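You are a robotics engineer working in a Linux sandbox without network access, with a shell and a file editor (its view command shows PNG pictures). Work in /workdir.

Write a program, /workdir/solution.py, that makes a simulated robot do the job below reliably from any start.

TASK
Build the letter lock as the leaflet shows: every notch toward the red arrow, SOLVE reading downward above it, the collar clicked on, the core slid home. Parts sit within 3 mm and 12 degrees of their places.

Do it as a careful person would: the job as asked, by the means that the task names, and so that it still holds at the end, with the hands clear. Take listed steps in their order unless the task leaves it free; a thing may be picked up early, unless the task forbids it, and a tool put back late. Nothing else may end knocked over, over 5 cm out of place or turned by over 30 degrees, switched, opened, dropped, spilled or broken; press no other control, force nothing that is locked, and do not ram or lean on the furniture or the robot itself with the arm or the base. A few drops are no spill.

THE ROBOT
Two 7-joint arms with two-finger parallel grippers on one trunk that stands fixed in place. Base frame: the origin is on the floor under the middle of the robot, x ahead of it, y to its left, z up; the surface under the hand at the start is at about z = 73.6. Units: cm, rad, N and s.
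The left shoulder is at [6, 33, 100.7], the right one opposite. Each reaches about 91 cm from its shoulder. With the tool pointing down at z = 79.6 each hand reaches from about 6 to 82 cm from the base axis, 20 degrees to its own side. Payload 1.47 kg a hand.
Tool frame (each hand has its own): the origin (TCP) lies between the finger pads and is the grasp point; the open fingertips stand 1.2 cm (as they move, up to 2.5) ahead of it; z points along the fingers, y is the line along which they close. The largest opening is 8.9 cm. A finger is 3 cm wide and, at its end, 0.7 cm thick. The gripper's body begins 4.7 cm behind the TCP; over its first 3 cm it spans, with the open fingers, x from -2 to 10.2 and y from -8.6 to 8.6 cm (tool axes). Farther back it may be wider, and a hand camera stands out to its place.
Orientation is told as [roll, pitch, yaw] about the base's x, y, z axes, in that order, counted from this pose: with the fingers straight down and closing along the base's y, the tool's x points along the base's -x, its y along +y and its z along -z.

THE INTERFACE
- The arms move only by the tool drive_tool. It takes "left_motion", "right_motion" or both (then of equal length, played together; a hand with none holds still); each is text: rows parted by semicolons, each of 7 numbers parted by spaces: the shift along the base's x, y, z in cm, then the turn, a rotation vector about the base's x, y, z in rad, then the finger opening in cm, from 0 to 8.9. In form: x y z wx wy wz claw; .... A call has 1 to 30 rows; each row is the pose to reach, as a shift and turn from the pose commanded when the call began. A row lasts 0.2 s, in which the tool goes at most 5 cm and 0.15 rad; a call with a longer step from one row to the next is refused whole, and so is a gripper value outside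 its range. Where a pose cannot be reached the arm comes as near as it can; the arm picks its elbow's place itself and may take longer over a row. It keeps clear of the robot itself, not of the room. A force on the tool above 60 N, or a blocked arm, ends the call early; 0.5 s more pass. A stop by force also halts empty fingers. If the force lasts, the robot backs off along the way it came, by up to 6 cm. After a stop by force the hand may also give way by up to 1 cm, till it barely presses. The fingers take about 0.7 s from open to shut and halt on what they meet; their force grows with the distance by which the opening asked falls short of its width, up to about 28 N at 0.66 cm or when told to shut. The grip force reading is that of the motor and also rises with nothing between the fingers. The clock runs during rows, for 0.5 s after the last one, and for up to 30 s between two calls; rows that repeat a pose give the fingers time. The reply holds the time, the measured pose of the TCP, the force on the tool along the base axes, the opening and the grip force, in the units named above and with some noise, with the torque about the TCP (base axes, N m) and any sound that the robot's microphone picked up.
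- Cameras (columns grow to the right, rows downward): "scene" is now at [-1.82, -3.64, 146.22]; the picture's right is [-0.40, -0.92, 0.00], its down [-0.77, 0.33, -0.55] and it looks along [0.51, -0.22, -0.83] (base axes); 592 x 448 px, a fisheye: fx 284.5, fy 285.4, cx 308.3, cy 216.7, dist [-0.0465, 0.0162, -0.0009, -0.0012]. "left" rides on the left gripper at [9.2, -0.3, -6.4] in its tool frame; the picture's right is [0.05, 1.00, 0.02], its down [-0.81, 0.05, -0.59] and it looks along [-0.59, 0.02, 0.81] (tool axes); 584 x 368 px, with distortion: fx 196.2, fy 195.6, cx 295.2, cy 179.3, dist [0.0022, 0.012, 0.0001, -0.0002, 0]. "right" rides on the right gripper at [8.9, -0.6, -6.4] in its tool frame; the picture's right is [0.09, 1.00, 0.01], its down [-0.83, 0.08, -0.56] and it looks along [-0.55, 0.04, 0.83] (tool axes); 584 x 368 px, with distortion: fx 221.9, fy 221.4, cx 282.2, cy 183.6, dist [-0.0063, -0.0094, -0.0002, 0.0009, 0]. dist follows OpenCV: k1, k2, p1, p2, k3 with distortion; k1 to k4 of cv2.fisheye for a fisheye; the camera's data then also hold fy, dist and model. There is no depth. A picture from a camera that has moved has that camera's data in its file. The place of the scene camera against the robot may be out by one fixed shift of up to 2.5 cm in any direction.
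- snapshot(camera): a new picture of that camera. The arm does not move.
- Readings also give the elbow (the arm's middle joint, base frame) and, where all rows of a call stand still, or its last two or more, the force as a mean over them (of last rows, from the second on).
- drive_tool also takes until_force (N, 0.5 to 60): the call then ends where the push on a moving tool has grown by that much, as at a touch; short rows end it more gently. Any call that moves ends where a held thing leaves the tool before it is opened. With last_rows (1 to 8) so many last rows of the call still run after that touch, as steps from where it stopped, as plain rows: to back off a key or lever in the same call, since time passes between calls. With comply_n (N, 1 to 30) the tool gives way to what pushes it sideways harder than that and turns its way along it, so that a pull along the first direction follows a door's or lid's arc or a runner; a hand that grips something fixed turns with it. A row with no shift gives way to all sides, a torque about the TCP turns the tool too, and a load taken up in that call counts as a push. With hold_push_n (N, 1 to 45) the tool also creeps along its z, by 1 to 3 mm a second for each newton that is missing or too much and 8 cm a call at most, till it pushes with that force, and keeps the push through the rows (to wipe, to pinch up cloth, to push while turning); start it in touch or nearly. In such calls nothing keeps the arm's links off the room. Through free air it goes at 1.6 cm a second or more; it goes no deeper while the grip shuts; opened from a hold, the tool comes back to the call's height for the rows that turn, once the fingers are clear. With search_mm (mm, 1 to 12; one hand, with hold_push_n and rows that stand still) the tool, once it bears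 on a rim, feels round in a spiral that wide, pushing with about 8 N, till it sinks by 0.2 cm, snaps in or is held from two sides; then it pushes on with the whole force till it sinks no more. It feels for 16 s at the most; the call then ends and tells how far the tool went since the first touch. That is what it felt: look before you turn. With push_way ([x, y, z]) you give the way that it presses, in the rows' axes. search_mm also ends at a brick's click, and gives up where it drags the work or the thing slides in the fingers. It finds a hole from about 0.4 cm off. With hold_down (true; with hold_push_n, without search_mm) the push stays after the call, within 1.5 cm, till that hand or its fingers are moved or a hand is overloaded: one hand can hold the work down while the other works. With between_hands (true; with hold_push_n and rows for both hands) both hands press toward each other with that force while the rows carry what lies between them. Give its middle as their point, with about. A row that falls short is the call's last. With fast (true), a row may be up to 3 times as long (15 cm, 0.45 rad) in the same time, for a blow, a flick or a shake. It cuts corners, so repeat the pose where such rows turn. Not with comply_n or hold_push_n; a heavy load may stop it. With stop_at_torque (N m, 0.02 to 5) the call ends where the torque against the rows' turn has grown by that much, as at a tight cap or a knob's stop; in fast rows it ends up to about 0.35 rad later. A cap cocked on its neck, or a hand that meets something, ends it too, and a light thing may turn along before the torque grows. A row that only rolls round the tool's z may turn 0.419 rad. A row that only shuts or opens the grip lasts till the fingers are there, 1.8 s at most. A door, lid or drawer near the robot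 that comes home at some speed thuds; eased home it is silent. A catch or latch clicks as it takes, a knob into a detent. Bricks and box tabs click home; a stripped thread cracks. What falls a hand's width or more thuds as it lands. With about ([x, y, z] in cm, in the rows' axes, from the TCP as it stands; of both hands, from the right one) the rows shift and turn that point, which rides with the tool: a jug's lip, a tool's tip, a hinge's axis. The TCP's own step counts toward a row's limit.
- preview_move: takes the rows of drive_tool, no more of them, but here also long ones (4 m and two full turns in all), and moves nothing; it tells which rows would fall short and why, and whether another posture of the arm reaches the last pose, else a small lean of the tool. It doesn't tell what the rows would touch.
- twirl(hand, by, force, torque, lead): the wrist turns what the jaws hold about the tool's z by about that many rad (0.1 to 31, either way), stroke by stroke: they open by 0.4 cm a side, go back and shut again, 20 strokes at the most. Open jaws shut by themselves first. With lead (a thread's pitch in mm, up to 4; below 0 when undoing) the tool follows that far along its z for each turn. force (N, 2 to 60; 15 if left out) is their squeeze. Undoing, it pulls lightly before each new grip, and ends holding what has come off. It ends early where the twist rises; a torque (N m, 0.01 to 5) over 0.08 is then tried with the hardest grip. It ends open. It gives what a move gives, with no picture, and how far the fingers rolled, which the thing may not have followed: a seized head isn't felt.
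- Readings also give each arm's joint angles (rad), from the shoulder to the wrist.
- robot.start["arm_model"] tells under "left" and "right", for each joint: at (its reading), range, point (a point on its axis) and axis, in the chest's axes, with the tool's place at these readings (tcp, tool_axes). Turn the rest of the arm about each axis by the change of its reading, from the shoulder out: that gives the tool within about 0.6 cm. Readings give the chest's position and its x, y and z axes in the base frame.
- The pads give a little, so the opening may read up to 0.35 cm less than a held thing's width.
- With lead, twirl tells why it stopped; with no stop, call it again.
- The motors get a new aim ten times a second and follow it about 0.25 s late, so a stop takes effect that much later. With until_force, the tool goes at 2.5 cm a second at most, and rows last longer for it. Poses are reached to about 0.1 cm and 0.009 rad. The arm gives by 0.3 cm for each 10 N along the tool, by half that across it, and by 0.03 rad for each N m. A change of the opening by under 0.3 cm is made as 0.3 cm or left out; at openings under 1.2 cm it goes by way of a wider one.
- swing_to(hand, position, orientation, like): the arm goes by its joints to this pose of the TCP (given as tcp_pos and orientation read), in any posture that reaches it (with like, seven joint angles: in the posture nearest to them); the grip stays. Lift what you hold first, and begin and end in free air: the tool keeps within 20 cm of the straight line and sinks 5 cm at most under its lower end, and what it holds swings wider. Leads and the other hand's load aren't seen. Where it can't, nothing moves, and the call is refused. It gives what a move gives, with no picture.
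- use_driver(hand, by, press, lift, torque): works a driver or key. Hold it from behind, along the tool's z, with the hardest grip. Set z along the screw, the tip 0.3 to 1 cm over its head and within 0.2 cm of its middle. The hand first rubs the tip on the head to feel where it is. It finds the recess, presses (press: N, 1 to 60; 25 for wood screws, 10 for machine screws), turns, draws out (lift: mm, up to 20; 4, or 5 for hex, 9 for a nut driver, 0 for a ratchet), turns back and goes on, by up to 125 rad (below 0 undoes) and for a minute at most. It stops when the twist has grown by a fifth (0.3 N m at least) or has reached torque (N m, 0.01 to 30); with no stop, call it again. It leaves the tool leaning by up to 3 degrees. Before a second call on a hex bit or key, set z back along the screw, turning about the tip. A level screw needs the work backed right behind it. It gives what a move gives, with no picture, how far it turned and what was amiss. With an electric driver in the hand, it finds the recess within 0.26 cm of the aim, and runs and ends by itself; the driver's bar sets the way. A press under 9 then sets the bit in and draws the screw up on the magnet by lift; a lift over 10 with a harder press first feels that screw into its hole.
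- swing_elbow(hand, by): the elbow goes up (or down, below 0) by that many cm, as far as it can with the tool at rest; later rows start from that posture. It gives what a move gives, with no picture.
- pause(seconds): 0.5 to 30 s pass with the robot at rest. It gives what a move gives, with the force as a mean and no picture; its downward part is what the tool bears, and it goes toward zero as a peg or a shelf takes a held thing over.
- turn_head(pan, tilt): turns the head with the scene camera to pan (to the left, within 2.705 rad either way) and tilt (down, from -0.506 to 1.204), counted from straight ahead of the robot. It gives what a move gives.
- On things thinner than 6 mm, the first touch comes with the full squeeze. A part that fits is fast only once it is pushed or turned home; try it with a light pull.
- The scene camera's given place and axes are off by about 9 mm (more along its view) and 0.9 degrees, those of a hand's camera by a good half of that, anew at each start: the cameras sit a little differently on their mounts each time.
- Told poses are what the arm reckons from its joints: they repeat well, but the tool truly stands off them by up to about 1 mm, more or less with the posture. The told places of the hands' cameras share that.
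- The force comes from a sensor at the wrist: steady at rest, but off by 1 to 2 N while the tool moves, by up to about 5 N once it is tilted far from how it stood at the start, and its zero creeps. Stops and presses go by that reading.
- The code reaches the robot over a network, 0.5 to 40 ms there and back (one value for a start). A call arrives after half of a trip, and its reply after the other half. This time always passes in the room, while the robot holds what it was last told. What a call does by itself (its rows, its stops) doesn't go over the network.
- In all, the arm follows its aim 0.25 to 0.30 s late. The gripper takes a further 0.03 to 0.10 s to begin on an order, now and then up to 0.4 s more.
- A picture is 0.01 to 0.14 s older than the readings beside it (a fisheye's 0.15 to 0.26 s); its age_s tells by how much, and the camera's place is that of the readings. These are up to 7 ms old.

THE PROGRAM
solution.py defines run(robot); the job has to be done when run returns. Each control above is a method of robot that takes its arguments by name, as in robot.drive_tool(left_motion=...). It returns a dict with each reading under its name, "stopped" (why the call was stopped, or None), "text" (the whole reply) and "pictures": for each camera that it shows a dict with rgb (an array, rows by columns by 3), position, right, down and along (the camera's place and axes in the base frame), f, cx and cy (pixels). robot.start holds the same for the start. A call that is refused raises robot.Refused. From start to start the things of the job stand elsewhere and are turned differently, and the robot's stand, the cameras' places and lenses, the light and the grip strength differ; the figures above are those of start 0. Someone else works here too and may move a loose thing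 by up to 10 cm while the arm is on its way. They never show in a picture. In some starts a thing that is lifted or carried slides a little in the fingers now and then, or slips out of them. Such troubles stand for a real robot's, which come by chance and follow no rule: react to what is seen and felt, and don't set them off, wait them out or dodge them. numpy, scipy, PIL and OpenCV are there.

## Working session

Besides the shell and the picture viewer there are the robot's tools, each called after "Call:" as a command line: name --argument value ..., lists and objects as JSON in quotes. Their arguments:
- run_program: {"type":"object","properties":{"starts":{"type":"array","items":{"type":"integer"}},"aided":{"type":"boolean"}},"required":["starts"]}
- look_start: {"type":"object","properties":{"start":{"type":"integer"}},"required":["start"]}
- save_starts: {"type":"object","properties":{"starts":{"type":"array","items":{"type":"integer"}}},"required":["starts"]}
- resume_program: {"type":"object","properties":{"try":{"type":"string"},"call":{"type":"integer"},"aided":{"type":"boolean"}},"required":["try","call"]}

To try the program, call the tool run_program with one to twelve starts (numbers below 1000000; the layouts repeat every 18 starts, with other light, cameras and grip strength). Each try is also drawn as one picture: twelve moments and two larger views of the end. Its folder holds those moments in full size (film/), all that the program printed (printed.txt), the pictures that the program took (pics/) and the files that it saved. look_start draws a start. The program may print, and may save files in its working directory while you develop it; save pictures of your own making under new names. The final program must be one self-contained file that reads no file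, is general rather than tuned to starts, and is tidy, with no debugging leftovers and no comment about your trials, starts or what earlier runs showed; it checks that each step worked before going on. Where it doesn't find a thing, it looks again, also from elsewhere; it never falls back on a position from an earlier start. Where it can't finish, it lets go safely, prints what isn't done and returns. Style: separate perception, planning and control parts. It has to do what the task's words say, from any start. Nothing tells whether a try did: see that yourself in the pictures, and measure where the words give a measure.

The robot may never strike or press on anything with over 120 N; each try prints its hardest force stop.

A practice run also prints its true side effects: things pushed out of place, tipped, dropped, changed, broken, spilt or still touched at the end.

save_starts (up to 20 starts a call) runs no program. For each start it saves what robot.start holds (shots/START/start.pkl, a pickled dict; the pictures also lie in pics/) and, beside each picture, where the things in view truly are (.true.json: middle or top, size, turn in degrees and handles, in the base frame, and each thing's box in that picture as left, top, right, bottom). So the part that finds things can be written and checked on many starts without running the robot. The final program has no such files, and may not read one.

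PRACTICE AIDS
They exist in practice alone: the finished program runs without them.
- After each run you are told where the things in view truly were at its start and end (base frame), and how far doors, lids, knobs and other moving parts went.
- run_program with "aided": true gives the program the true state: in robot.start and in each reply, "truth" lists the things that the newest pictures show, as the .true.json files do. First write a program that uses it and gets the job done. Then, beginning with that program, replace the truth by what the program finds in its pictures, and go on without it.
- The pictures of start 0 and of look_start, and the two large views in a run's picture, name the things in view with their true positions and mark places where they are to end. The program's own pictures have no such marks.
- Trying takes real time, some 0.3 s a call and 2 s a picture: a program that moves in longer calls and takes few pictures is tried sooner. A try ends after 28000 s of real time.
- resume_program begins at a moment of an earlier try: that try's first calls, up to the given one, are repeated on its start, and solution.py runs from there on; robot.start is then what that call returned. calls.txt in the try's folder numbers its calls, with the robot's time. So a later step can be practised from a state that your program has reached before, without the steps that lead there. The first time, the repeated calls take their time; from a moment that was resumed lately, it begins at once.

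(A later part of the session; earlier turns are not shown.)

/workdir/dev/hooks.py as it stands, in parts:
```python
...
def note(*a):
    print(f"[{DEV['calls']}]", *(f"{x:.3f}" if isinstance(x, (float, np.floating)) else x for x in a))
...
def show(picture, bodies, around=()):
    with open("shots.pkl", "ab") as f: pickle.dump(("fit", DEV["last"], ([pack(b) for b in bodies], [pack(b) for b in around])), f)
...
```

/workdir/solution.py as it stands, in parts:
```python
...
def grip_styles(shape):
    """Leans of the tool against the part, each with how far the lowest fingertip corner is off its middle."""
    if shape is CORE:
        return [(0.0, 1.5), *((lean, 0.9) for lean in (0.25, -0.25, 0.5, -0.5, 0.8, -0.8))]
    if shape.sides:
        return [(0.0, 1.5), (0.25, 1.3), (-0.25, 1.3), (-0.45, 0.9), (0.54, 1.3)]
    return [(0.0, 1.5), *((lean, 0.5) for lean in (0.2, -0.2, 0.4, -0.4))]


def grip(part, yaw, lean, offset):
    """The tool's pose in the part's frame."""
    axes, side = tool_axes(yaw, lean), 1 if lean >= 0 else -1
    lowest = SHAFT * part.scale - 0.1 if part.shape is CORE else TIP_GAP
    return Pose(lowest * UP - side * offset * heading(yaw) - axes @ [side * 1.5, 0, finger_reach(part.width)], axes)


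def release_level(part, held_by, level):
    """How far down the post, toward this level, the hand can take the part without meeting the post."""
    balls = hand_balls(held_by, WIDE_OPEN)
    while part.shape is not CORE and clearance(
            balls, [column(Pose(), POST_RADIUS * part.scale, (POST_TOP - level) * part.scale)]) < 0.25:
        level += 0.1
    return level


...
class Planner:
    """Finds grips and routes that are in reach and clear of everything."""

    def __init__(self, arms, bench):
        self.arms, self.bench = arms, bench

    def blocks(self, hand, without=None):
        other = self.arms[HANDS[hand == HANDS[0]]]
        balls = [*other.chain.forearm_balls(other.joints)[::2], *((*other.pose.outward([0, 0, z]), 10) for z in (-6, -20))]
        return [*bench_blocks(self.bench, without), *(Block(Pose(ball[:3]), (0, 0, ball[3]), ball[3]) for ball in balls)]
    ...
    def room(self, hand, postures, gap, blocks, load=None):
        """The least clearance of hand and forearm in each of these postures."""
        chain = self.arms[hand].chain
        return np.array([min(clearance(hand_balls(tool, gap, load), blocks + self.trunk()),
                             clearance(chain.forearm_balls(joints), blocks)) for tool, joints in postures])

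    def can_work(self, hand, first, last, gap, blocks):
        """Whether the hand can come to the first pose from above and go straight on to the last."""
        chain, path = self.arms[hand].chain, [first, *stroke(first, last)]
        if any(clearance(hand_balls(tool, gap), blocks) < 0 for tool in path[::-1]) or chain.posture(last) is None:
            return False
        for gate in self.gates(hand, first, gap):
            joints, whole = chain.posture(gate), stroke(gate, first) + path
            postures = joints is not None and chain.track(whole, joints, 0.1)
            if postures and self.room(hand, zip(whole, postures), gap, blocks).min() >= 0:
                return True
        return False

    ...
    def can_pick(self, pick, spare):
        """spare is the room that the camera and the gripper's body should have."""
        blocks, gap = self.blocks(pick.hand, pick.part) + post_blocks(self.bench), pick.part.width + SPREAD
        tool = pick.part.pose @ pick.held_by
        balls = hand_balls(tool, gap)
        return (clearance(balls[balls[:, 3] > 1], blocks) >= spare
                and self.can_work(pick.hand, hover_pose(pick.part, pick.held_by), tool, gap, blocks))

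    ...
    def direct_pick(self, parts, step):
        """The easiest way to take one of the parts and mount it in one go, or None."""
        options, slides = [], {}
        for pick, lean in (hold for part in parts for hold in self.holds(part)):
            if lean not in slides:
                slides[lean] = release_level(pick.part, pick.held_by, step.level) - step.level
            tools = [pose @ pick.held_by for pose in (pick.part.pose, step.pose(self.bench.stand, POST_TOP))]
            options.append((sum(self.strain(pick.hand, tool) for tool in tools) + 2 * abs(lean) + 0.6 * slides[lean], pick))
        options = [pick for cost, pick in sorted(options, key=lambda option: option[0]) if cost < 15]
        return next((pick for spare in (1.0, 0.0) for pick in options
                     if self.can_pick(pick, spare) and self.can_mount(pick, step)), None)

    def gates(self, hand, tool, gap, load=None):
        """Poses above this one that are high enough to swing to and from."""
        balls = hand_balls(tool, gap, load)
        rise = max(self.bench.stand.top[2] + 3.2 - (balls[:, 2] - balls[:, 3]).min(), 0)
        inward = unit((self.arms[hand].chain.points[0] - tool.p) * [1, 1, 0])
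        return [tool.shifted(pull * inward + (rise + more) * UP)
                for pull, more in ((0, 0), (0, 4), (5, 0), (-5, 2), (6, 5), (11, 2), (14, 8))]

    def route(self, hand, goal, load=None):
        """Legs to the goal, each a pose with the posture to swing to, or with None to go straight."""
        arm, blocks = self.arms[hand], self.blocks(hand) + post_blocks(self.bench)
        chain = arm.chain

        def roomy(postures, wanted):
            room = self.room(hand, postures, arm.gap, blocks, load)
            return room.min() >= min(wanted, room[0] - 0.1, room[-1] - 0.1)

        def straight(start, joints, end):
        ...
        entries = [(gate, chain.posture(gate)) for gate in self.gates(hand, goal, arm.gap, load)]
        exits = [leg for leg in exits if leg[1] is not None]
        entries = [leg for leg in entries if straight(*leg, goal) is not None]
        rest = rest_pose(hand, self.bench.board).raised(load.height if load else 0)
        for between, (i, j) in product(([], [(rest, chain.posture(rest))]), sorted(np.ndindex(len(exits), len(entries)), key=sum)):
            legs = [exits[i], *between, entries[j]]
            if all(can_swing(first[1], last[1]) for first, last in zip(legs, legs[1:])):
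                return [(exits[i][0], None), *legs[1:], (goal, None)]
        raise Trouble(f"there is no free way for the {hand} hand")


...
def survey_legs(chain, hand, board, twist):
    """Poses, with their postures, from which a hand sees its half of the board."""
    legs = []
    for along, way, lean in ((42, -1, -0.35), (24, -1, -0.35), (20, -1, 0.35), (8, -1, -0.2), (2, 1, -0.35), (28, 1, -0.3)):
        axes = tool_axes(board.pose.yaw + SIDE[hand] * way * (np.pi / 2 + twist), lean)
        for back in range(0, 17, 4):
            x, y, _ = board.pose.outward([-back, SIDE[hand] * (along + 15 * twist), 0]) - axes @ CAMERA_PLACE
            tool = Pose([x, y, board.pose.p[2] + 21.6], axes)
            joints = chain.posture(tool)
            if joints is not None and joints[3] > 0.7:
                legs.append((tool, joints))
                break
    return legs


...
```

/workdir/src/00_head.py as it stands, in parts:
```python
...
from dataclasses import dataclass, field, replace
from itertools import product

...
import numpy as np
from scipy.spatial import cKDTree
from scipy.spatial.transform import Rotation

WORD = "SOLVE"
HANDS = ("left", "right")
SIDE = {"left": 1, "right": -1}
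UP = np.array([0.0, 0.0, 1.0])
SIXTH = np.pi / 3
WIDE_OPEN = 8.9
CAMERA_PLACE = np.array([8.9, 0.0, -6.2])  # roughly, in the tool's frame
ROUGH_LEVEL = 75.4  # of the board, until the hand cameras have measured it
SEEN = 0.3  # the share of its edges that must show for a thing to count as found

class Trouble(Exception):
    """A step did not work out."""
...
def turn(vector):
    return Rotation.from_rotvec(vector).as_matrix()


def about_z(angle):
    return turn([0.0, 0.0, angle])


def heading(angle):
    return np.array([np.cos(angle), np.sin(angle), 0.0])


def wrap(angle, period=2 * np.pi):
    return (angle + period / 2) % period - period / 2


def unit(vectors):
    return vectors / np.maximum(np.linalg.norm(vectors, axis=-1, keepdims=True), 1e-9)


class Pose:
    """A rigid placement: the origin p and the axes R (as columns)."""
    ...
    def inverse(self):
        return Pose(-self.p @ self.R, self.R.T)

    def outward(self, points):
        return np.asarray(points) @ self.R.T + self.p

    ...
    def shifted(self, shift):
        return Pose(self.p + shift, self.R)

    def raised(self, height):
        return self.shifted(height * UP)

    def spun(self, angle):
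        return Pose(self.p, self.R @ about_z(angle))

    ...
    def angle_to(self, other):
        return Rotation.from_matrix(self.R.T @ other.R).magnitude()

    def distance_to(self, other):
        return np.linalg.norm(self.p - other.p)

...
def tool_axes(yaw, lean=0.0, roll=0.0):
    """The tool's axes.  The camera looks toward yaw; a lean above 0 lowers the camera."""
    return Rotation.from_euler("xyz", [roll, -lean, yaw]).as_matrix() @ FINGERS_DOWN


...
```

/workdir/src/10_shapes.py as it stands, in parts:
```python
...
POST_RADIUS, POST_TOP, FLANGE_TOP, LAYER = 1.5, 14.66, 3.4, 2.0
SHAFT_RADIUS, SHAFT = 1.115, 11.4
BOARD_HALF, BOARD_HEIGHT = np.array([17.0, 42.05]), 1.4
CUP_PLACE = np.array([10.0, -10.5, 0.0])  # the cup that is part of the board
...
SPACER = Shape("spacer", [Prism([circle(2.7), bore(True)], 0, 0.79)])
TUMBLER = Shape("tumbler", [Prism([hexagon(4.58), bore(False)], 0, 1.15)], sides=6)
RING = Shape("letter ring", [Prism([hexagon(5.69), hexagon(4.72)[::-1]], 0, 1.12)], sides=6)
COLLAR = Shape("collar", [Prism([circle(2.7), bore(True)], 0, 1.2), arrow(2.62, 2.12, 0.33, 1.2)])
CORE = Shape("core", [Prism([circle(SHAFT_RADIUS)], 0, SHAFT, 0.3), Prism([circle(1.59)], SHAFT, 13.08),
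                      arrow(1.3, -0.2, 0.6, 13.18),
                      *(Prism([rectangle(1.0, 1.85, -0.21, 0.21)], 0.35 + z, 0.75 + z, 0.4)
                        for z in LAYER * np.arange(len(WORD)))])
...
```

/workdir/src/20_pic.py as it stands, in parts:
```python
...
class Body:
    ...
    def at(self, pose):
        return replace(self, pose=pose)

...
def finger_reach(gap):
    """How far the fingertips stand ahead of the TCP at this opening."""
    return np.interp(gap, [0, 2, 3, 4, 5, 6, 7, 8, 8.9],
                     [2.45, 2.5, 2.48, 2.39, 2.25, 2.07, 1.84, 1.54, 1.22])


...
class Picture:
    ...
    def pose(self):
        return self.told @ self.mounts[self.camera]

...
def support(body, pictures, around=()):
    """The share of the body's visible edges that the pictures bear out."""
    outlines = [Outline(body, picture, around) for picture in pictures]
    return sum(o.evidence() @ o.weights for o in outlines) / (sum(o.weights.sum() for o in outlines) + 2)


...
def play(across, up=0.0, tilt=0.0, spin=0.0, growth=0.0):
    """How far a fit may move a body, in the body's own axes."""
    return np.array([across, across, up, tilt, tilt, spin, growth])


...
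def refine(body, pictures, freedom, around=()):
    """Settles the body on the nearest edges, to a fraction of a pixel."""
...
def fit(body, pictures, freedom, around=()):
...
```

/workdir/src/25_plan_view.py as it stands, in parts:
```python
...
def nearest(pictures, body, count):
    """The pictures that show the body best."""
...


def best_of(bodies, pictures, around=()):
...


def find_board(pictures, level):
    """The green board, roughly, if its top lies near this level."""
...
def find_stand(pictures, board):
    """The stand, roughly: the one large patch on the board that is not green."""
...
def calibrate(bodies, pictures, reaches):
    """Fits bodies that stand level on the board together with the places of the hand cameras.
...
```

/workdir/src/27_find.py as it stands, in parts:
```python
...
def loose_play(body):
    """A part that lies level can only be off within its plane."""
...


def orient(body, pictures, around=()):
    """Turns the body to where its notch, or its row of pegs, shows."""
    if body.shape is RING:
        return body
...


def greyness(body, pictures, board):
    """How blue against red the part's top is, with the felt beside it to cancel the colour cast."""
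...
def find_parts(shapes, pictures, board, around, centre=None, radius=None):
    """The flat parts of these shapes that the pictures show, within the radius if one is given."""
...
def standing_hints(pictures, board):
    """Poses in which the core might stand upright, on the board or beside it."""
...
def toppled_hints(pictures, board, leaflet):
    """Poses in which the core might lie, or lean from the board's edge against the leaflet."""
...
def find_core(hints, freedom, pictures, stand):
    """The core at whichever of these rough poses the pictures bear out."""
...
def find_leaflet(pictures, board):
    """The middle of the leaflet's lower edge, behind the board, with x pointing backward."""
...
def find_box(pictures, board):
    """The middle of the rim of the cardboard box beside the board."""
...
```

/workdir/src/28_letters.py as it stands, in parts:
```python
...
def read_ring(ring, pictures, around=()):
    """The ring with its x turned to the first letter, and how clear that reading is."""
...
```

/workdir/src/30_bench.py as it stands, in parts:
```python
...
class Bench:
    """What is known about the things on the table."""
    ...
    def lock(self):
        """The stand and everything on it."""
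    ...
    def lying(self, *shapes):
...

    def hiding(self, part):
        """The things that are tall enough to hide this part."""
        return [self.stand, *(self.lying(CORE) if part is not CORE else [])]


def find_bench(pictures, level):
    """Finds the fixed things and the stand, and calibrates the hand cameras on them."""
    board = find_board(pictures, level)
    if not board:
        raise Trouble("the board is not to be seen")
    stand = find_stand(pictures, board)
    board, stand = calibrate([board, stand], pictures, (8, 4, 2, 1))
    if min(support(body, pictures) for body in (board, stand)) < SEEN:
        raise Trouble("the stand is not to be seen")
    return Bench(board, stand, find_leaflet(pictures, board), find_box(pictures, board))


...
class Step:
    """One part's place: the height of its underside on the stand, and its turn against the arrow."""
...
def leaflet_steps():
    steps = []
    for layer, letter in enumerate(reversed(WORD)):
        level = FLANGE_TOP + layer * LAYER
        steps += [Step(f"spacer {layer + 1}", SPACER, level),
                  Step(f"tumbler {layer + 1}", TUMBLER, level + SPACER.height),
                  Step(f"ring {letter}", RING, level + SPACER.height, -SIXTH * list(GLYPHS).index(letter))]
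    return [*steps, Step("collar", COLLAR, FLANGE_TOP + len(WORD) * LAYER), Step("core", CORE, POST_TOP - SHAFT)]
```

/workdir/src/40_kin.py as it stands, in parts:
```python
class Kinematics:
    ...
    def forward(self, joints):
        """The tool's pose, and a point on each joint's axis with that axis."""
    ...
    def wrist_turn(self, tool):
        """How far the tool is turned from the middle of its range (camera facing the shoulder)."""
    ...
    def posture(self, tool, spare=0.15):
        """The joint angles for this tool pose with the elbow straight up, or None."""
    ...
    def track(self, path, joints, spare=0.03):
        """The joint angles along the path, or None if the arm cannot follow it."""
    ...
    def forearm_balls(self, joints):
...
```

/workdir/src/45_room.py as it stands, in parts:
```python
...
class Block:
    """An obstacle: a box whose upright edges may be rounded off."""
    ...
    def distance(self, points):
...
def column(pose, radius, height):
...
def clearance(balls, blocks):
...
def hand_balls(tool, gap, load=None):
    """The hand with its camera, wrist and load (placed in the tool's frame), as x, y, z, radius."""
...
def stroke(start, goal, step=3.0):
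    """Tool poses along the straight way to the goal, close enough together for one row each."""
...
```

```bash
cd /workdir && python3 - <<'E'
import re
for l in open('runs/014_start0/replies.txt'):
    n=int(l[1:l.index(']')])
    if 579<=n<=595 or 612<=n<=629 or 389<=n<=402:
        parts=l.strip().split(' | ')
        print(parts[0].split('::')[0][:40].ljust(42),*(p.split(': ')[1] for p in parts if p.startswith(('right_tcp','right_ori','right_wrist_f'))))
E
```

```text
[389] drive_tool {} t=503                  [43.22, -21.43, 92.13] [0.0, 0.01, -2.272] [0.2, -0.3, 0.0]
[390] drive_tool {} t=504                  [43.22, -21.43, 92.13] [0.0, 0.01, -2.272] [0.0, -0.1, -0.3]
[391] drive_tool {} t=505                  [43.18, -21.52, 92.15] [0.0, 0.01, -2.272] [0.1, 0.1, -0.4]
[392] drive_tool {} t=507                  [43.18, -21.52, 92.15] [0.0, 0.01, -2.272] [0.4, -0.1, -0.1]
[393] pause {'seconds': 0.5} t=507         [43.18, -21.52, 92.15] [0.0, 0.01, -2.272] [0.2, -0.3, -0.1]
[394] snapshot {'camera': 'right'} t=508  
[395] drive_tool {} t=509                  [43.22, -21.41, 92.02] [0.0, 0.01, -2.272] [-0.1, -0.3, -0.3]
[396] drive_tool {} t=510                  [43.18, -21.51, 91.94] [0.0, 0.01, -2.272] [0.2, -0.3, -0.2]
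[397] drive_tool {} t=511                  [43.2, -21.4, 92.04] [0.0, 0.01, -2.272] [0.3, -0.4, -0.3]
[398] drive_tool {} t=512                  [43.16, -21.51, 92.04] [0.0, 0.01, -2.272] [0.2, -0.3, -0.5]
[399] drive_tool {} t=514                  [43.16, -21.51, 92.04] [0.0, 0.01, -2.272] [0.2, -0.3, -0.4]
[400] drive_tool {'until_force': 4} t=51   [43.2, -21.49, 90.76] [0.0, 0.01, -2.272] [0.6, 0.0, -0.1]
[401] drive_tool {'until_force': 5} t=52   [43.22, -21.5, 88.23] [0.0, 0.01, -2.272] [0.4, -0.1, -0.3]
[402] drive_tool {'until_force': 4} t=52   [43.27, -21.46, 86.64] [0.0, 0.01, -2.272] [0.2, -0.5, 0.4]
[579] swing_to {'hand': 'right', 'positi   [43.19, -21.37, 95.16] [0.0, -0.004, -2.796] [0.5, -0.4, -1.2]
[580] pause {'seconds': 0.5} t=802         [43.2, -21.37, 95.15] [0.0, -0.004, -2.794] [0.7, -0.4, -0.9]
[581] snapshot {'camera': 'right'} t=803  
[582] drive_tool {} t=804                  [43.21, -21.45, 92.12] [-0.007, 0.004, -2.803] [0.3, -0.5, -0.9]
[583] drive_tool {} t=805                  [43.22, -21.45, 92.16] [-0.007, 0.005, -2.803] [0.4, -0.5, -0.7]
[584] drive_tool {} t=806                  [43.09, -21.49, 92.16] [-0.007, 0.005, -2.803] [0.5, -0.3, -1.1]
[585] drive_tool {} t=807                  [43.2, -21.45, 92.12] [-0.007, 0.005, -2.803] [0.6, -0.3, -1.0]
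[586] drive_tool {} t=809                  [43.2, -21.45, 92.12] [-0.007, 0.005, -2.803] [0.5, -0.4, -1.1]
[587] pause {'seconds': 0.5} t=809         [43.2, -21.45, 92.12] [-0.007, 0.005, -2.803] [0.7, -0.3, -0.9]
[588] snapshot {'camera': 'right'} t=810  
[589] drive_tool {} t=811                  [43.06, -21.49, 91.97] [-0.007, 0.017, -2.794] [0.5, -0.6, -0.8]
[590] drive_tool {} t=812                  [43.2, -21.47, 91.95] [-0.007, 0.017, -2.794] [0.8, -0.4, -0.9]
[591] drive_tool {} t=813                  [43.2, -21.47, 91.95] [-0.007, 0.017, -2.794] [0.5, -0.2, -0.7]
[592] drive_tool {} t=814                  [43.11, -21.42, 91.94] [-0.007, 0.017, -2.794] [0.6, -0.3, -0.7]
[593] drive_tool {} t=815                  [43.12, -21.42, 91.94] [-0.007, 0.017, -2.794] [0.7, -0.6, -0.7]
[594] drive_tool {'until_force': 4} t=82   [43.21, -21.45, 90.79] [-0.007, 0.016, -2.794] [1.4, -0.8, -0.3]
[595] drive_tool {'until_force': 4} t=82   [43.23, -21.44, 90.76] [-0.005, 0.016, -2.794] [0.9, -0.9, 0.0]
[612] swing_to {'hand': 'right', 'positi   [43.32, -21.37, 106.0] [-0.005, 0.002, -2.8] [0.9, -0.4, -0.6]
[613] pause {'seconds': 0.5} t=876         [43.3, -21.38, 105.97] [-0.005, 0.002, -2.8] [1.0, -0.5, -0.7]
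[614] snapshot {'camera': 'right'} t=876  
[615] drive_tool {} t=879                  [43.08, -21.5, 102.84] [-0.005, 0.0, -2.801] [0.7, -0.7, -0.2]
[616] drive_tool {} t=880                  [43.18, -21.44, 102.82] [-0.005, 0.002, -2.8] [0.7, -0.5, -0.4]
[617] drive_tool {} t=881                  [43.18, -21.44, 102.82] [-0.005, 0.002, -2.8] [0.6, -0.4, -0.7]
[618] drive_tool {} t=882                  [43.26, -21.47, 102.91] [-0.005, 0.002, -2.8] [0.7, -0.6, -0.8]
[619] drive_tool {} t=884                  [43.13, -21.51, 102.91] [-0.005, 0.002, -2.8] [0.6, -0.4, -0.5]
[620] pause {'seconds': 0.5} t=885         [43.13, -21.51, 102.91] [-0.005, 0.002, -2.8] [0.8, -0.3, -0.5]
[621] snapshot {'camera': 'right'} t=885  
[622] drive_tool {} t=886                  [43.18, -21.39, 102.58] [0.002, -0.005, -2.791] [0.8, -0.3, -0.8]
[623] drive_tool {} t=887                  [43.18, -21.4, 102.6] [0.0, -0.005, -2.791] [1.0, -0.4, -0.6]
[624] drive_tool {} t=889                  [43.16, -21.49, 102.57] [0.0, -0.005, -2.791] [0.9, -0.3, -0.7]
[625] drive_tool {} t=890                  [43.16, -21.51, 102.71] [0.0, -0.005, -2.791] [0.6, -0.4, -0.5]
[626] drive_tool {} t=892                  [43.1, -21.37, 102.56] [0.0, -0.005, -2.791] [0.6, -0.2, -0.4]
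[627] drive_tool {'until_force': 4} t=89   [43.13, -21.4, 101.37] [0.002, -0.005, -2.791] [1.0, -0.7, -0.7]
[628] drive_tool {'until_force': 5} t=91   [43.18, -21.39, 92.91] [0.003, 0.0, -2.791] [3.2, -1.4, 0.6]
[629] drive_tool {'until_force': 4} t=92   [43.16, -21.41, 91.77] [0.003, 0.002, -2.791] [1.5, -0.8, 0.6]
```

```bash
cd /workdir && python3 - <<'E'
p='src/10_shapes.py'; s=open(p).read()
s=s.replace("SHAFT_RADIUS, SHAFT = 1.115, 11.4","COLLAR_LEVEL, SHAFT_RADIUS, SHAFT = 13.55, 1.115, 11.4")
open(p,'w').write(s)
p='src/00_head.py'; s=open(p).read()
s=s.replace("from scipy.spatial import cKDTree\n","")
s=s.replace("SEEN = 0.3  # the share of its edges that must show for a thing to count as found","SEEN, SURE = 0.3, 0.45  # the shares of its edges that show when a thing is found, or beyond doubt")
open(p,'w').write(s)
p='src/20_pic.py'; s=open(p).read()
s=s.replace("[2.45, 2.5, 2.48, 2.39, 2.25, 2.07, 1.84, 1.54, 1.22]","[2.4, 2.45, 2.42, 2.33, 2.19, 2.01, 1.78, 1.48, 1.17]")
open(p,'w').write(s)
p='src/30_bench.py'; s=open(p).read()
a=s.index("def find_bench"); b=s.index("# ====")
s=s[:a]+'''def find_bench(pictures):
    """Finds the fixed things, the stand and the parts, and calibrates the hand cameras on them."""
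    board = find_board(pictures, ROUGH_LEVEL)
    if not board:
        raise Trouble("the board is not to be seen")
    board, stand = calibrate([board, find_stand(pictures, board)], pictures, (8, 4, 2, 1))
    if min(support(body, pictures) for body in (board, stand)) < SEEN:
        raise Trouble("the stand is not to be seen")
    bench = Bench(board, stand, find_leaflet(pictures, board), find_box(pictures, board))
    loose = find_loose(pictures, bench)
    on_board = [part for part in loose if part.pose.tilt < 0.05 and abs(board.inward(part.pose.p)[2]) < 0.3]
    levelled = [part.at(Pose([*part.pose.p[:2], board.pose.p[2]], about_z(part.pose.yaw))) for part in on_board]
    bench.board, bench.stand, *levelled = calibrate([board, stand, *levelled], pictures, (1.5, 0.8))
    bench.loose = levelled + [replace(part, scale=bench.scale) for part in loose if part not in on_board]
    return bench


def find_any_core(pictures, bench):
    return (find_core(standing_hints(pictures, bench.board), play(0.15), pictures, bench.stand)
            or find_core(toppled_hints(pictures, bench.board, bench.leaflet), play(0.8, 0.5, 0.1), pictures, bench.stand))


def find_loose(pictures, bench):
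    """All the parts that lie about.  Of the round ones, the greyest is the collar."""
    cores = [core for core in [find_any_core(pictures, bench)] if core]
    around = [bench.stand, *cores]
    parts = [part for part in find_parts([SPACER, TUMBLER, RING, COLLAR], pictures, bench.board, around)
             if not bench.threaded(part)]
    discs = sorted((part for part in parts if not part.shape.sides), key=lambda part: greyness(part, pictures, bench.board))
    return [*cores, *(part for part in parts if part.shape is TUMBLER),
            *(read_ring(part, pictures, around)[0] for part in parts if part.shape is RING),
            *(replace(part, shape=COLLAR if part is discs[-1] else SPACER) for part in discs)]


def measure_stand(pictures, bench, guess, around=()):
    """The stand near the guessed pose, or None.  Its top is the most exact point."""
    around = [*around, *replace(bench, stand=guess).lock[1:]]
    stand = fit(guess, pictures, play(0.3, 0.15, 0.002, 0.008), around)
    note("  stand", stand.top - bench.stand.top, wrap(stand.pose.yaw - bench.stand.pose.yaw), support(stand, pictures, around))  # dev
    if support(stand, pictures, around) < SEEN:
        return None
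    return stand.at(Pose(stand.top - stand.height * UP, about_z(stand.pose.yaw)))


def review_bench(pictures, bench):
    """Finds the stand and the loose parts anew."""
    moved = find_stand(pictures, bench.board)
    moved = fit(moved, nearest(pictures, moved, 4), play(0.6, spin=0.1), replace(bench, stand=moved).lock[1:])
    guess = best_of([bench.stand, moved], pictures)
    stand = measure_stand(nearest(pictures, guess, 4), bench, guess)
    if not stand:
        raise Trouble("the stand is not to be seen")
    bench.stand = stand
    bench.loose = find_loose(pictures, bench)


def measure_loose(part, picture, bench):
    """A loose part from close by, with its notch or letters read anew; None if it is gone."""
    pictures, around = [picture], bench.hiding(part.shape)
    seen = fit(part, pictures, loose_play(part), around)
    if part.shape is not CORE and support(seen, pictures, around) < SURE:
        others = find_parts([part.shape], pictures, bench.board, around, part.pose.p, 2.0)
        seen = best_of([seen, *(other for other in others if other.pose.distance_to(part.pose) < 3)], pictures, around)
    if part.shape is RING:
        read, clarity = read_ring(seen, pictures, around)
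        seen = read if clarity > 0.1 else seen
        note("  clarity", clarity)  # dev
    else:
        seen = fit(orient(seen, pictures, around), pictures, loose_play(seen), around)
    note("  seen", (part.pose.inverse() @ seen.pose).twist, support(seen, pictures, around))  # dev
    show(picture, [seen], around)  # dev
    return seen if support(seen, pictures, around) > SEEN else None


def measure_held(part, tool, picture):
    """The part between the fingers, where it may have slid, tipped or turned; None if it is gone."""
    pictures, freedom = [picture], play(0.25, 0.2, 0.04, 0.06)
    seen = fit(part, pictures, freedom)
    if support(seen, pictures) < (SEEN if part.shape is CORE else SURE):
        pads = tool @ Pose([0, 0, 1.7])
        slips = [pads @ Pose([x, 0, z], turn([0, tip, 0])) @ pads.inverse()
                 for x, z in ((0, 0), (0.6, 0), (-0.6, 0), (0, 0.6)) for tip in np.linspace(-0.42, 0.42, 13)]
        seen = best_of([fit(part.at(slip @ part.pose), pictures, freedom) for slip in slips], pictures)
        seen = fit(seen, pictures, freedom)
    turned = refine(orient(seen, pictures), pictures, freedom)
    if support(turned, pictures) > support(seen, pictures) + 0.015:
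        seen = turned
    note("  held", (part.pose.inverse() @ seen.pose).twist, support(seen, pictures))  # dev
    return seen if support(seen, pictures) > 0.75 * SEEN else None


def measure_threaded(part, slide, picture, bench):
    """A part on the post: at the seat where it should be, or caught up to slide above it."""
    pictures, around, freedom = [picture], bench.lock[:1] + bench.lock[1:][-2:], play(0.1, 0.15, 0.02, 0.12)
    seated = fit(part, pictures, freedom, around)
    guesses = [part.pose.raised(height) for height in np.arange(0.4, slide + 0.3, 0.4)]
    guesses += [part.pose.spun(spin) for spin in (-0.4, -0.2, 0.2, 0.4) if part.shape.sides]
    rival = best_of([seated, *(fit(part.at(pose), pictures, freedom, around) for pose in guesses)], pictures, around)
    seen = rival if support(rival, pictures, around) > support(seated, pictures, around) + 0.08 else seated
    note("  placed", (part.pose.inverse() @ seen.pose).twist, support(seen, pictures, around), support(rival, pictures, around))  # dev
    show(picture, [seen, *around])  # dev
    return seen if support(seen, pictures, around) > SEEN else None


'''+s[b:]
s=s.replace('''    def hiding(self, part):
        """The things that are tall enough to hide this part."""
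        return [self.stand, *(self.lying(CORE) if part is not CORE else [])]
''','''    def hiding(self, shape):
        """The things that are tall enough to hide a part of this shape."""
        return [self.stand, *(self.lying(CORE) if shape is not CORE else [])]

    def level_of(self, part):
        return self.stand.inward(part.pose.p)[2]

    def threaded(self, part):
        x, y, z = self.stand.inward(part.pose.p)
        return np.hypot(x, y) < POST_RADIUS and z < POST_TOP - 0.4
''')
s=s.replace('Step("collar", COLLAR, FLANGE_TOP + len(WORD) * LAYER), Step("core", CORE, POST_TOP - SHAFT)','Step("collar", COLLAR, COLLAR_LEVEL), Step("core", CORE, FLANGE_TOP)')
open(p,'w').write(s)
E
cat > src/50_planner.py <<'E'
ABOVE_POST = POST_TOP + 3.5
HOVER, TIP_GAP = 4.5, 0.1


def ground_blocks(bench):
    board, scale = bench.board, bench.scale
    return [Block(board.pose.raised(-BOARD_HEIGHT * scale - 10.15), (200, 200, 10)),
            Block(board.pose.raised(-5.15), (*BOARD_HALF * scale, 5))]


def thing_blocks(bench, without=None):
    """The wall and everything on the table but the post, each with some room to spare."""
    board, scale = bench.board, bench.scale
    blocks = [Block(board.pose @ Pose([0, -BOARD_HALF[1] * scale - 39, 0]), (200, 20, 200)),
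              Block(bench.leaflet @ Pose(R=turn([0, 0.49, 0])) @ Pose([6, 0, 15]), (6.2, 21.7, 16)),
              Block(bench.box, (15.5, 10, 2)), Block(bench.box, (11, 8, 6)),
              Block(bench.stand.pose, (6.0 * scale, 6.5 * scale, 2.0 * scale)),
              column(board.pose @ Pose(CUP_PLACE * scale), 2.0, 3.2)]
    for part in bench.loose:
        if part is not without:
            spare = 0.8 if part.shape is CORE else 0.1
            blocks.append(column(part.pose, part.shape.radius * scale + spare, part.height + spare))
    return blocks


def post_blocks(bench):
    top = max([FLANGE_TOP, *(part.top[2] for part in bench.mounted)]) - 0.3
    return [column(bench.stand.pose, POST_RADIUS * bench.scale, POST_TOP * bench.scale),
            column(bench.stand.pose, RING.width / 2 * bench.scale, top)]


def grip_styles(shape):
    """Leans of the tool against the part, each with how far the lowest fingertip corner is off its middle."""
    if shape is CORE:
        return [(0.0, 1.5), *((lean, 0.9) for lean in (0.25, -0.25, 0.5, -0.5, 0.8, -0.8))]
    if shape.sides:
        return [(0.0, 1.5), (0.25, 1.3), (-0.25, 1.3), (-0.45, 0.9), (0.54, 1.3), (-0.75, 0.2)]
    return [(0.0, 1.5), (0.2, 0.6), (-0.2, 0.6), (0.45, 0.3), (-0.45, 0.3), (-0.75, 0.05)]


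def grip(part, yaw, lean, offset):
    """The tool's pose in the part's frame."""
    axes, side = tool_axes(yaw, lean), 1 if lean >= 0 else -1
    lowest = SHAFT * part.scale + 0.2 if part.shape is CORE else TIP_GAP
    return Pose(lowest * UP - side * offset * heading(yaw) - axes @ [side * 1.5, 0, finger_reach(part.width)], axes)


def release_level(part, held_by, level):
    """How far down the post, toward this level, the hand can take the part without meeting the post."""
    balls = hand_balls(held_by, WIDE_OPEN)
    while part.shape is not CORE and level < POST_TOP and clearance(
            balls, [column(Pose(), POST_RADIUS * part.scale, (POST_TOP - level) * part.scale)]) < 0.25:
        level += 0.1
    return level


@dataclass
class Pick:
    """Which hand takes which part how, and how much wider than the part its fingers open."""

    part: Body
    hand: str
    held_by: Pose
    spread: float = 1.3

    @property
    def tool(self):
        return self.part.pose @ self.held_by

    @property
    def hover(self):
        return self.tool.shifted(HOVER * (-self.tool.R[:, 2] if self.part.shape is CORE else self.part.pose.R[:, 2]))

    @property
    def opening(self):
        return self.part.width + self.spread


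class Planner:
    """Finds grips and routes that are in reach and clear of everything."""

    def __init__(self, arms, bench):
        self.arms, self.bench = arms, bench
        self.failed = []  # picks that have led to trouble

    def blocks(self, hand, without=None):
        other = self.arms[OTHER[hand]]
        balls = [*other.chain.forearm_balls(other.joints)[::2], *((*other.pose.outward([0, 0, z]), 10) for z in (-6, -20))]
        return [*ground_blocks(self.bench), *thing_blocks(self.bench, without),
                *(Block(Pose(ball[:3]), (0, 0, ball[3]), ball[3]) for ball in balls)]

    def trunk(self):
        return [Block(Pose(arm.chain.points[1]).raised(-12), (0, 0, 19), 8) for arm in self.arms.values()]

    def room(self, hand, postures, gap, blocks, load=None):
        """The least clearance of hand and forearm in each of these postures."""
        chain = self.arms[hand].chain
        return np.array([min(clearance(hand_balls(tool, gap, load), blocks + self.trunk()),
                             clearance(chain.forearm_balls(joints), blocks)) for tool, joints in postures])

    def can_work(self, hand, first, last, gap, blocks):
        """Whether the hand can come to the first pose from above and go straight on to the last."""
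        chain, path = self.arms[hand].chain, [first, *stroke(first, last)]
        if any(clearance(hand_balls(tool, gap), blocks) < 0 for tool in path[::-1]) or chain.posture(last) is None:
            return False
        for gate in self.gates(hand, first, gap):
            joints, whole = chain.posture(gate), stroke(gate, first) + path
            postures = joints is not None and chain.track(whole, joints, 0.1)
            if postures and self.room(hand, zip(whole, postures), gap, blocks).min() >= 0:
                return True
        return False

    def strain(self, hand, tool):
        """How awkward a pose is for the arm: stretched, cramped, tilted, or with the wrist wound up."""
        chain = self.arms[hand].chain
        reach = np.linalg.norm(tool.outward([0, 0, -24.7]) - chain.points[1])
        return (max(reach - 52, 34 - reach, 0) / 12) ** 2 + (chain.wrist_turn(tool) / 2.7) ** 6 + 2 * (1 + tool.R[2, 2])

    def can_pick(self, pick, spare):
        """spare is the room that the camera and the gripper's body should have."""
        blocks = self.blocks(pick.hand, pick.part) + post_blocks(self.bench)
        balls = hand_balls(pick.tool, pick.opening)
        return (clearance(balls[balls[:, 3] > 1], blocks) >= spare
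                and self.can_work(pick.hand, pick.hover, pick.tool, pick.opening, blocks))

    def can_mount(self, pick, step):
        """Only rings need the hand all the way down; other parts can slide the rest."""
        level = release_level(pick.part, pick.held_by, step.level)
        first, last = (step.pose(self.bench.stand, z) @ pick.held_by for z in (ABOVE_POST, level))
        return (level - step.level < (0.55 if step.shape is RING else 5.5)
                and self.can_work(pick.hand, first, last, pick.opening, self.blocks(pick.hand, pick.part)))

    def ranked_picks(self, parts, step=None):
        """All ways to take one of the parts (and to mount it, if the step is given), easiest first."""
        options = []
        for part, (lean, offset) in ((part, style) for part in parts for style in grip_styles(part.shape)):
            slide = release_level(part, grip(part, 0, lean, offset), step.level) - step.level if step else 0
            style_cost = (4 if part.shape.sides else 7) * abs(lean) + (4 if part.shape is RING else 0.1) * slide
            for hand, yaw in product(HANDS, np.linspace(0, 2 * np.pi, part.shape.sides or 24, endpoint=False)):
                pick = Pick(part, hand, grip(part, yaw + np.pi / 2, lean, offset))
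                cost = style_cost + self.strain(hand, pick.tool)
                cost += self.strain(hand, step.pose(self.bench.stand, POST_TOP) @ pick.held_by) if step else 0
                cost += 3 * sum(old.hand == hand and old.held_by.angle_to(pick.held_by) < 0.3 for old in self.failed)
                options.append((cost, pick))
        return [pick for cost, pick in sorted(options, key=lambda option: option[0]) if cost < 25]

    def direct_pick(self, parts, step, spare=1.0, spread=1.3):
        """The easiest way to take one of the parts and mount it in one go, or None."""
        picks = (replace(pick, spread=spread) for pick in self.ranked_picks(parts, step))
        return next((pick for pick in picks if self.can_pick(pick, spare) and self.can_mount(pick, step)), None)

    def stopover(self, pick, step):
        """The same grip with the part on a free spot of the board that is handy for the step, or None."""
        bench = self.bench
        spots = bench.board.outward([(x, y, 0) for x in range(-12, 11, 3) for y in range(-36, 37, 3)])
        room = np.min([block.distance(spots + UP) for block in thing_blocks(bench)], axis=0)
        costs = np.hypot(spots[:, 0] - 42, spots[:, 1] / 2) / 4 - np.minimum(room, 8)
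        for spot in [spots[i] for i in np.argsort(costs) if room[i] > 4.5][:15]:
            laid = [replace(pick, part=pick.part.at(Pose(spot, about_z(yaw)))) for yaw in np.arange(12) * SIXTH / 2]
            for option in sorted(laid, key=lambda option: self.strain(pick.hand, option.tool))[:6]:
                if self.can_pick(option, 0.5) and (pick.part.shape is not step.shape or self.direct_pick([option.part], step)):
                    return option
        return None

    def next_pick(self, step):
        """A pick that mounts a part, or else one that brings it, or what is in its way, to a better spot."""
        parts = self.bench.lying(step.shape)
        parts = [part for part in parts if self.bench.threaded(part.at(part.pose.raised(-1)))] or parts
        neighbours = [other for other in self.bench.loose
                      if other not in parts and any(other.pose.distance_to(part.pose) < 13 for part in parts)]
        neighbours.sort(key=lambda other: min(other.pose.distance_to(part.pose) for part in parts))
        for group, (spare, spread) in product([parts, *([other] for other in neighbours)], ((1.0, 1.3), (0.3, 1.0), (0.0, 0.6))):
            direct = group is parts and self.direct_pick(parts, step, spare, spread)
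            if direct:
                return direct
            picks = (replace(pick, spread=spread) for pick in self.ranked_picks(group))
            for pick in islice((pick for pick in picks if self.can_pick(pick, spare)), 3):
                if self.stopover(pick, step):
                    return pick
        raise Trouble(f"no {step.shape.name} can be {'reached' if parts else 'found'}")

    def gates(self, hand, tool, gap, load=None):
        """Poses above this one that are high enough to swing to and from."""
        balls = hand_balls(tool, gap, load)
        rise = max(self.bench.stand.top[2] + 3.2 - (balls[:, 2] - balls[:, 3]).min(), 0)
        inward = unit((self.arms[hand].chain.points[0] - tool.p) * [1, 1, 0])
        return [tool.shifted(pull * inward + (rise + more) * UP)
                for pull, more in ((0, 0), (0, 4), (5, 0), (-5, 2), (6, 5), (11, 2), (14, 8))]

    def route(self, hand, goal):
        """Legs to the goal, each a pose with the posture to swing to, or with None to go straight."""
        arm, blocks = self.arms[hand], self.blocks(hand) + post_blocks(self.bench)
        chain, load = arm.chain, arm.load

        def roomy(postures, wanted):
            room = self.room(hand, postures, arm.gap, blocks, load)
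            return room.min() >= min(wanted, room[0] - 0.1, room[-1] - 0.1)

        def straight(start, joints, end, wanted):
            path = [start, *stroke(start, end, 2.0)]
            postures = joints is not None and chain.track(path, joints)
            return postures[-1] if postures and roomy(zip(path, postures), wanted) else None

        def can_swing(first, last, wanted):
            postures = np.linspace(first, last, int(np.abs(last - first).sum() / 0.08) + 2)
            path = [chain.forward(joints)[0] for joints in postures]
            places = np.array([tool.p for tool in path])
            astray = np.linalg.norm(places[:, None] - np.linspace(places[0], places[-1], 20), axis=-1).min(1).max()
            return astray < 18 and places[:, 2].min() > places[[0, -1], 2].min() - 4 and roomy(zip(path, postures), wanted)

        if (arm.aim.distance_to(goal) < 6 and arm.aim.angle_to(goal) < 0.4
                and straight(arm.aim, arm.joints, goal, 1.0) is not None):
            return [(goal, None)]
        for spare in (1.0, 0.0):
            exits = [(gate, straight(arm.aim, arm.joints, gate, spare)) for gate in self.gates(hand, arm.aim, arm.gap, load)]
            entries = [(gate, chain.posture(gate)) for gate in self.gates(hand, goal, arm.gap, load)]
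            exits = [leg for leg in exits if leg[1] is not None]
            entries = [leg for leg in entries if straight(*leg, goal, spare) is not None]
            for between, (i, j) in product(([], [rest_leg(arm, self.bench.board)]),
                                           sorted(np.ndindex(len(exits), len(entries)), key=sum)):
                legs = [exits[i], *between, entries[j]]
                if all(can_swing(first[1], last[1], spare + 1.5) for first, last in zip(legs, legs[1:])):
                    return [(exits[i][0], None), *legs[1:], (goal, None)]
        raise Trouble(f"there is no free way for the {hand} hand")


def rest_leg(arm, board=None):
    """Where a hand waits, with its posture: high over its own end of the board."""
    side = SIDE[arm.hand]
    tool = Pose([31, side * max(35, 40 + side * board.pose.p[1] if board else 0), 106], tool_axes(-side * 1.2))
    tool = tool.raised(0.5 * arm.load.height if arm.load else 0)
    return tool, arm.chain.posture(tool)


def survey_legs(arm, board, twist):
    """Poses, with their postures, from which a hand sees its half of the board."""
    legs, side = [], SIDE[arm.hand]
    for along, way, lean in ((42, -1, -0.35), (24, -1, -0.35), (20, -1, 0.35), (8, -1, -0.2), (2, 1, -0.35), (28, 1, -0.3)):
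        axes = tool_axes(board.pose.yaw + side * way * (np.pi / 2 + twist), lean)
        for back in range(0, 17, 4):
            x, y, _ = board.pose.outward([-back, side * (along + 15 * twist), 0]) - axes @ CAMERA_PLACE
            tool = Pose([x, y, board.pose.p[2] + 21.6 + (arm.load.height if arm.load else 0)], axes)
            joints = arm.chain.posture(tool)
            if joints is not None and joints[3] > 0.7:
                legs.append((tool, joints))
                break
    return [*legs, rest_leg(arm, board)]


E
python3 - <<'E'
p='/workdir/src/00_head.py'; s=open(p).read()
s=s.replace("from itertools import product","from itertools import islice, product")
s=s.replace('SIDE = {"left": 1, "right": -1}\n','SIDE = {"left": 1, "right": -1}\nOTHER = {"left": "right", "right": "left"}\n')
open(p,'w').write(s)
E
grep -n "heard\|sound" runs/014_start0/replies.txt | sed 's/::.*heard/ heard/' | cut -c1-100; python3 - <<'E'
import pickle
s=pickle.load(open('/workdir/shots/0/start.pkl','rb')); print([k for k in s])
E
```

```text
332:[596] drive_tool {'until_force': 45} t=847  heard: snap
['stopped', 'text', 'time_s', 'left_tcp_pos', 'left_orientation', 'left_wrist_force', 'left_wrist_torque', 'left_finger_gap', 'left_gripper_force', 'left_joint angles', 'left_elbow', 'right_tcp_pos', 'right_orientation', 'right_wrist_force', 'right_wrist_torque', 'right_finger_gap', 'right_gripper_force', 'right_joint angles', 'right_elbow', 'chest position', 'chest axes', 'head pan, tilt', 'pictures', 'arm_model']
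```

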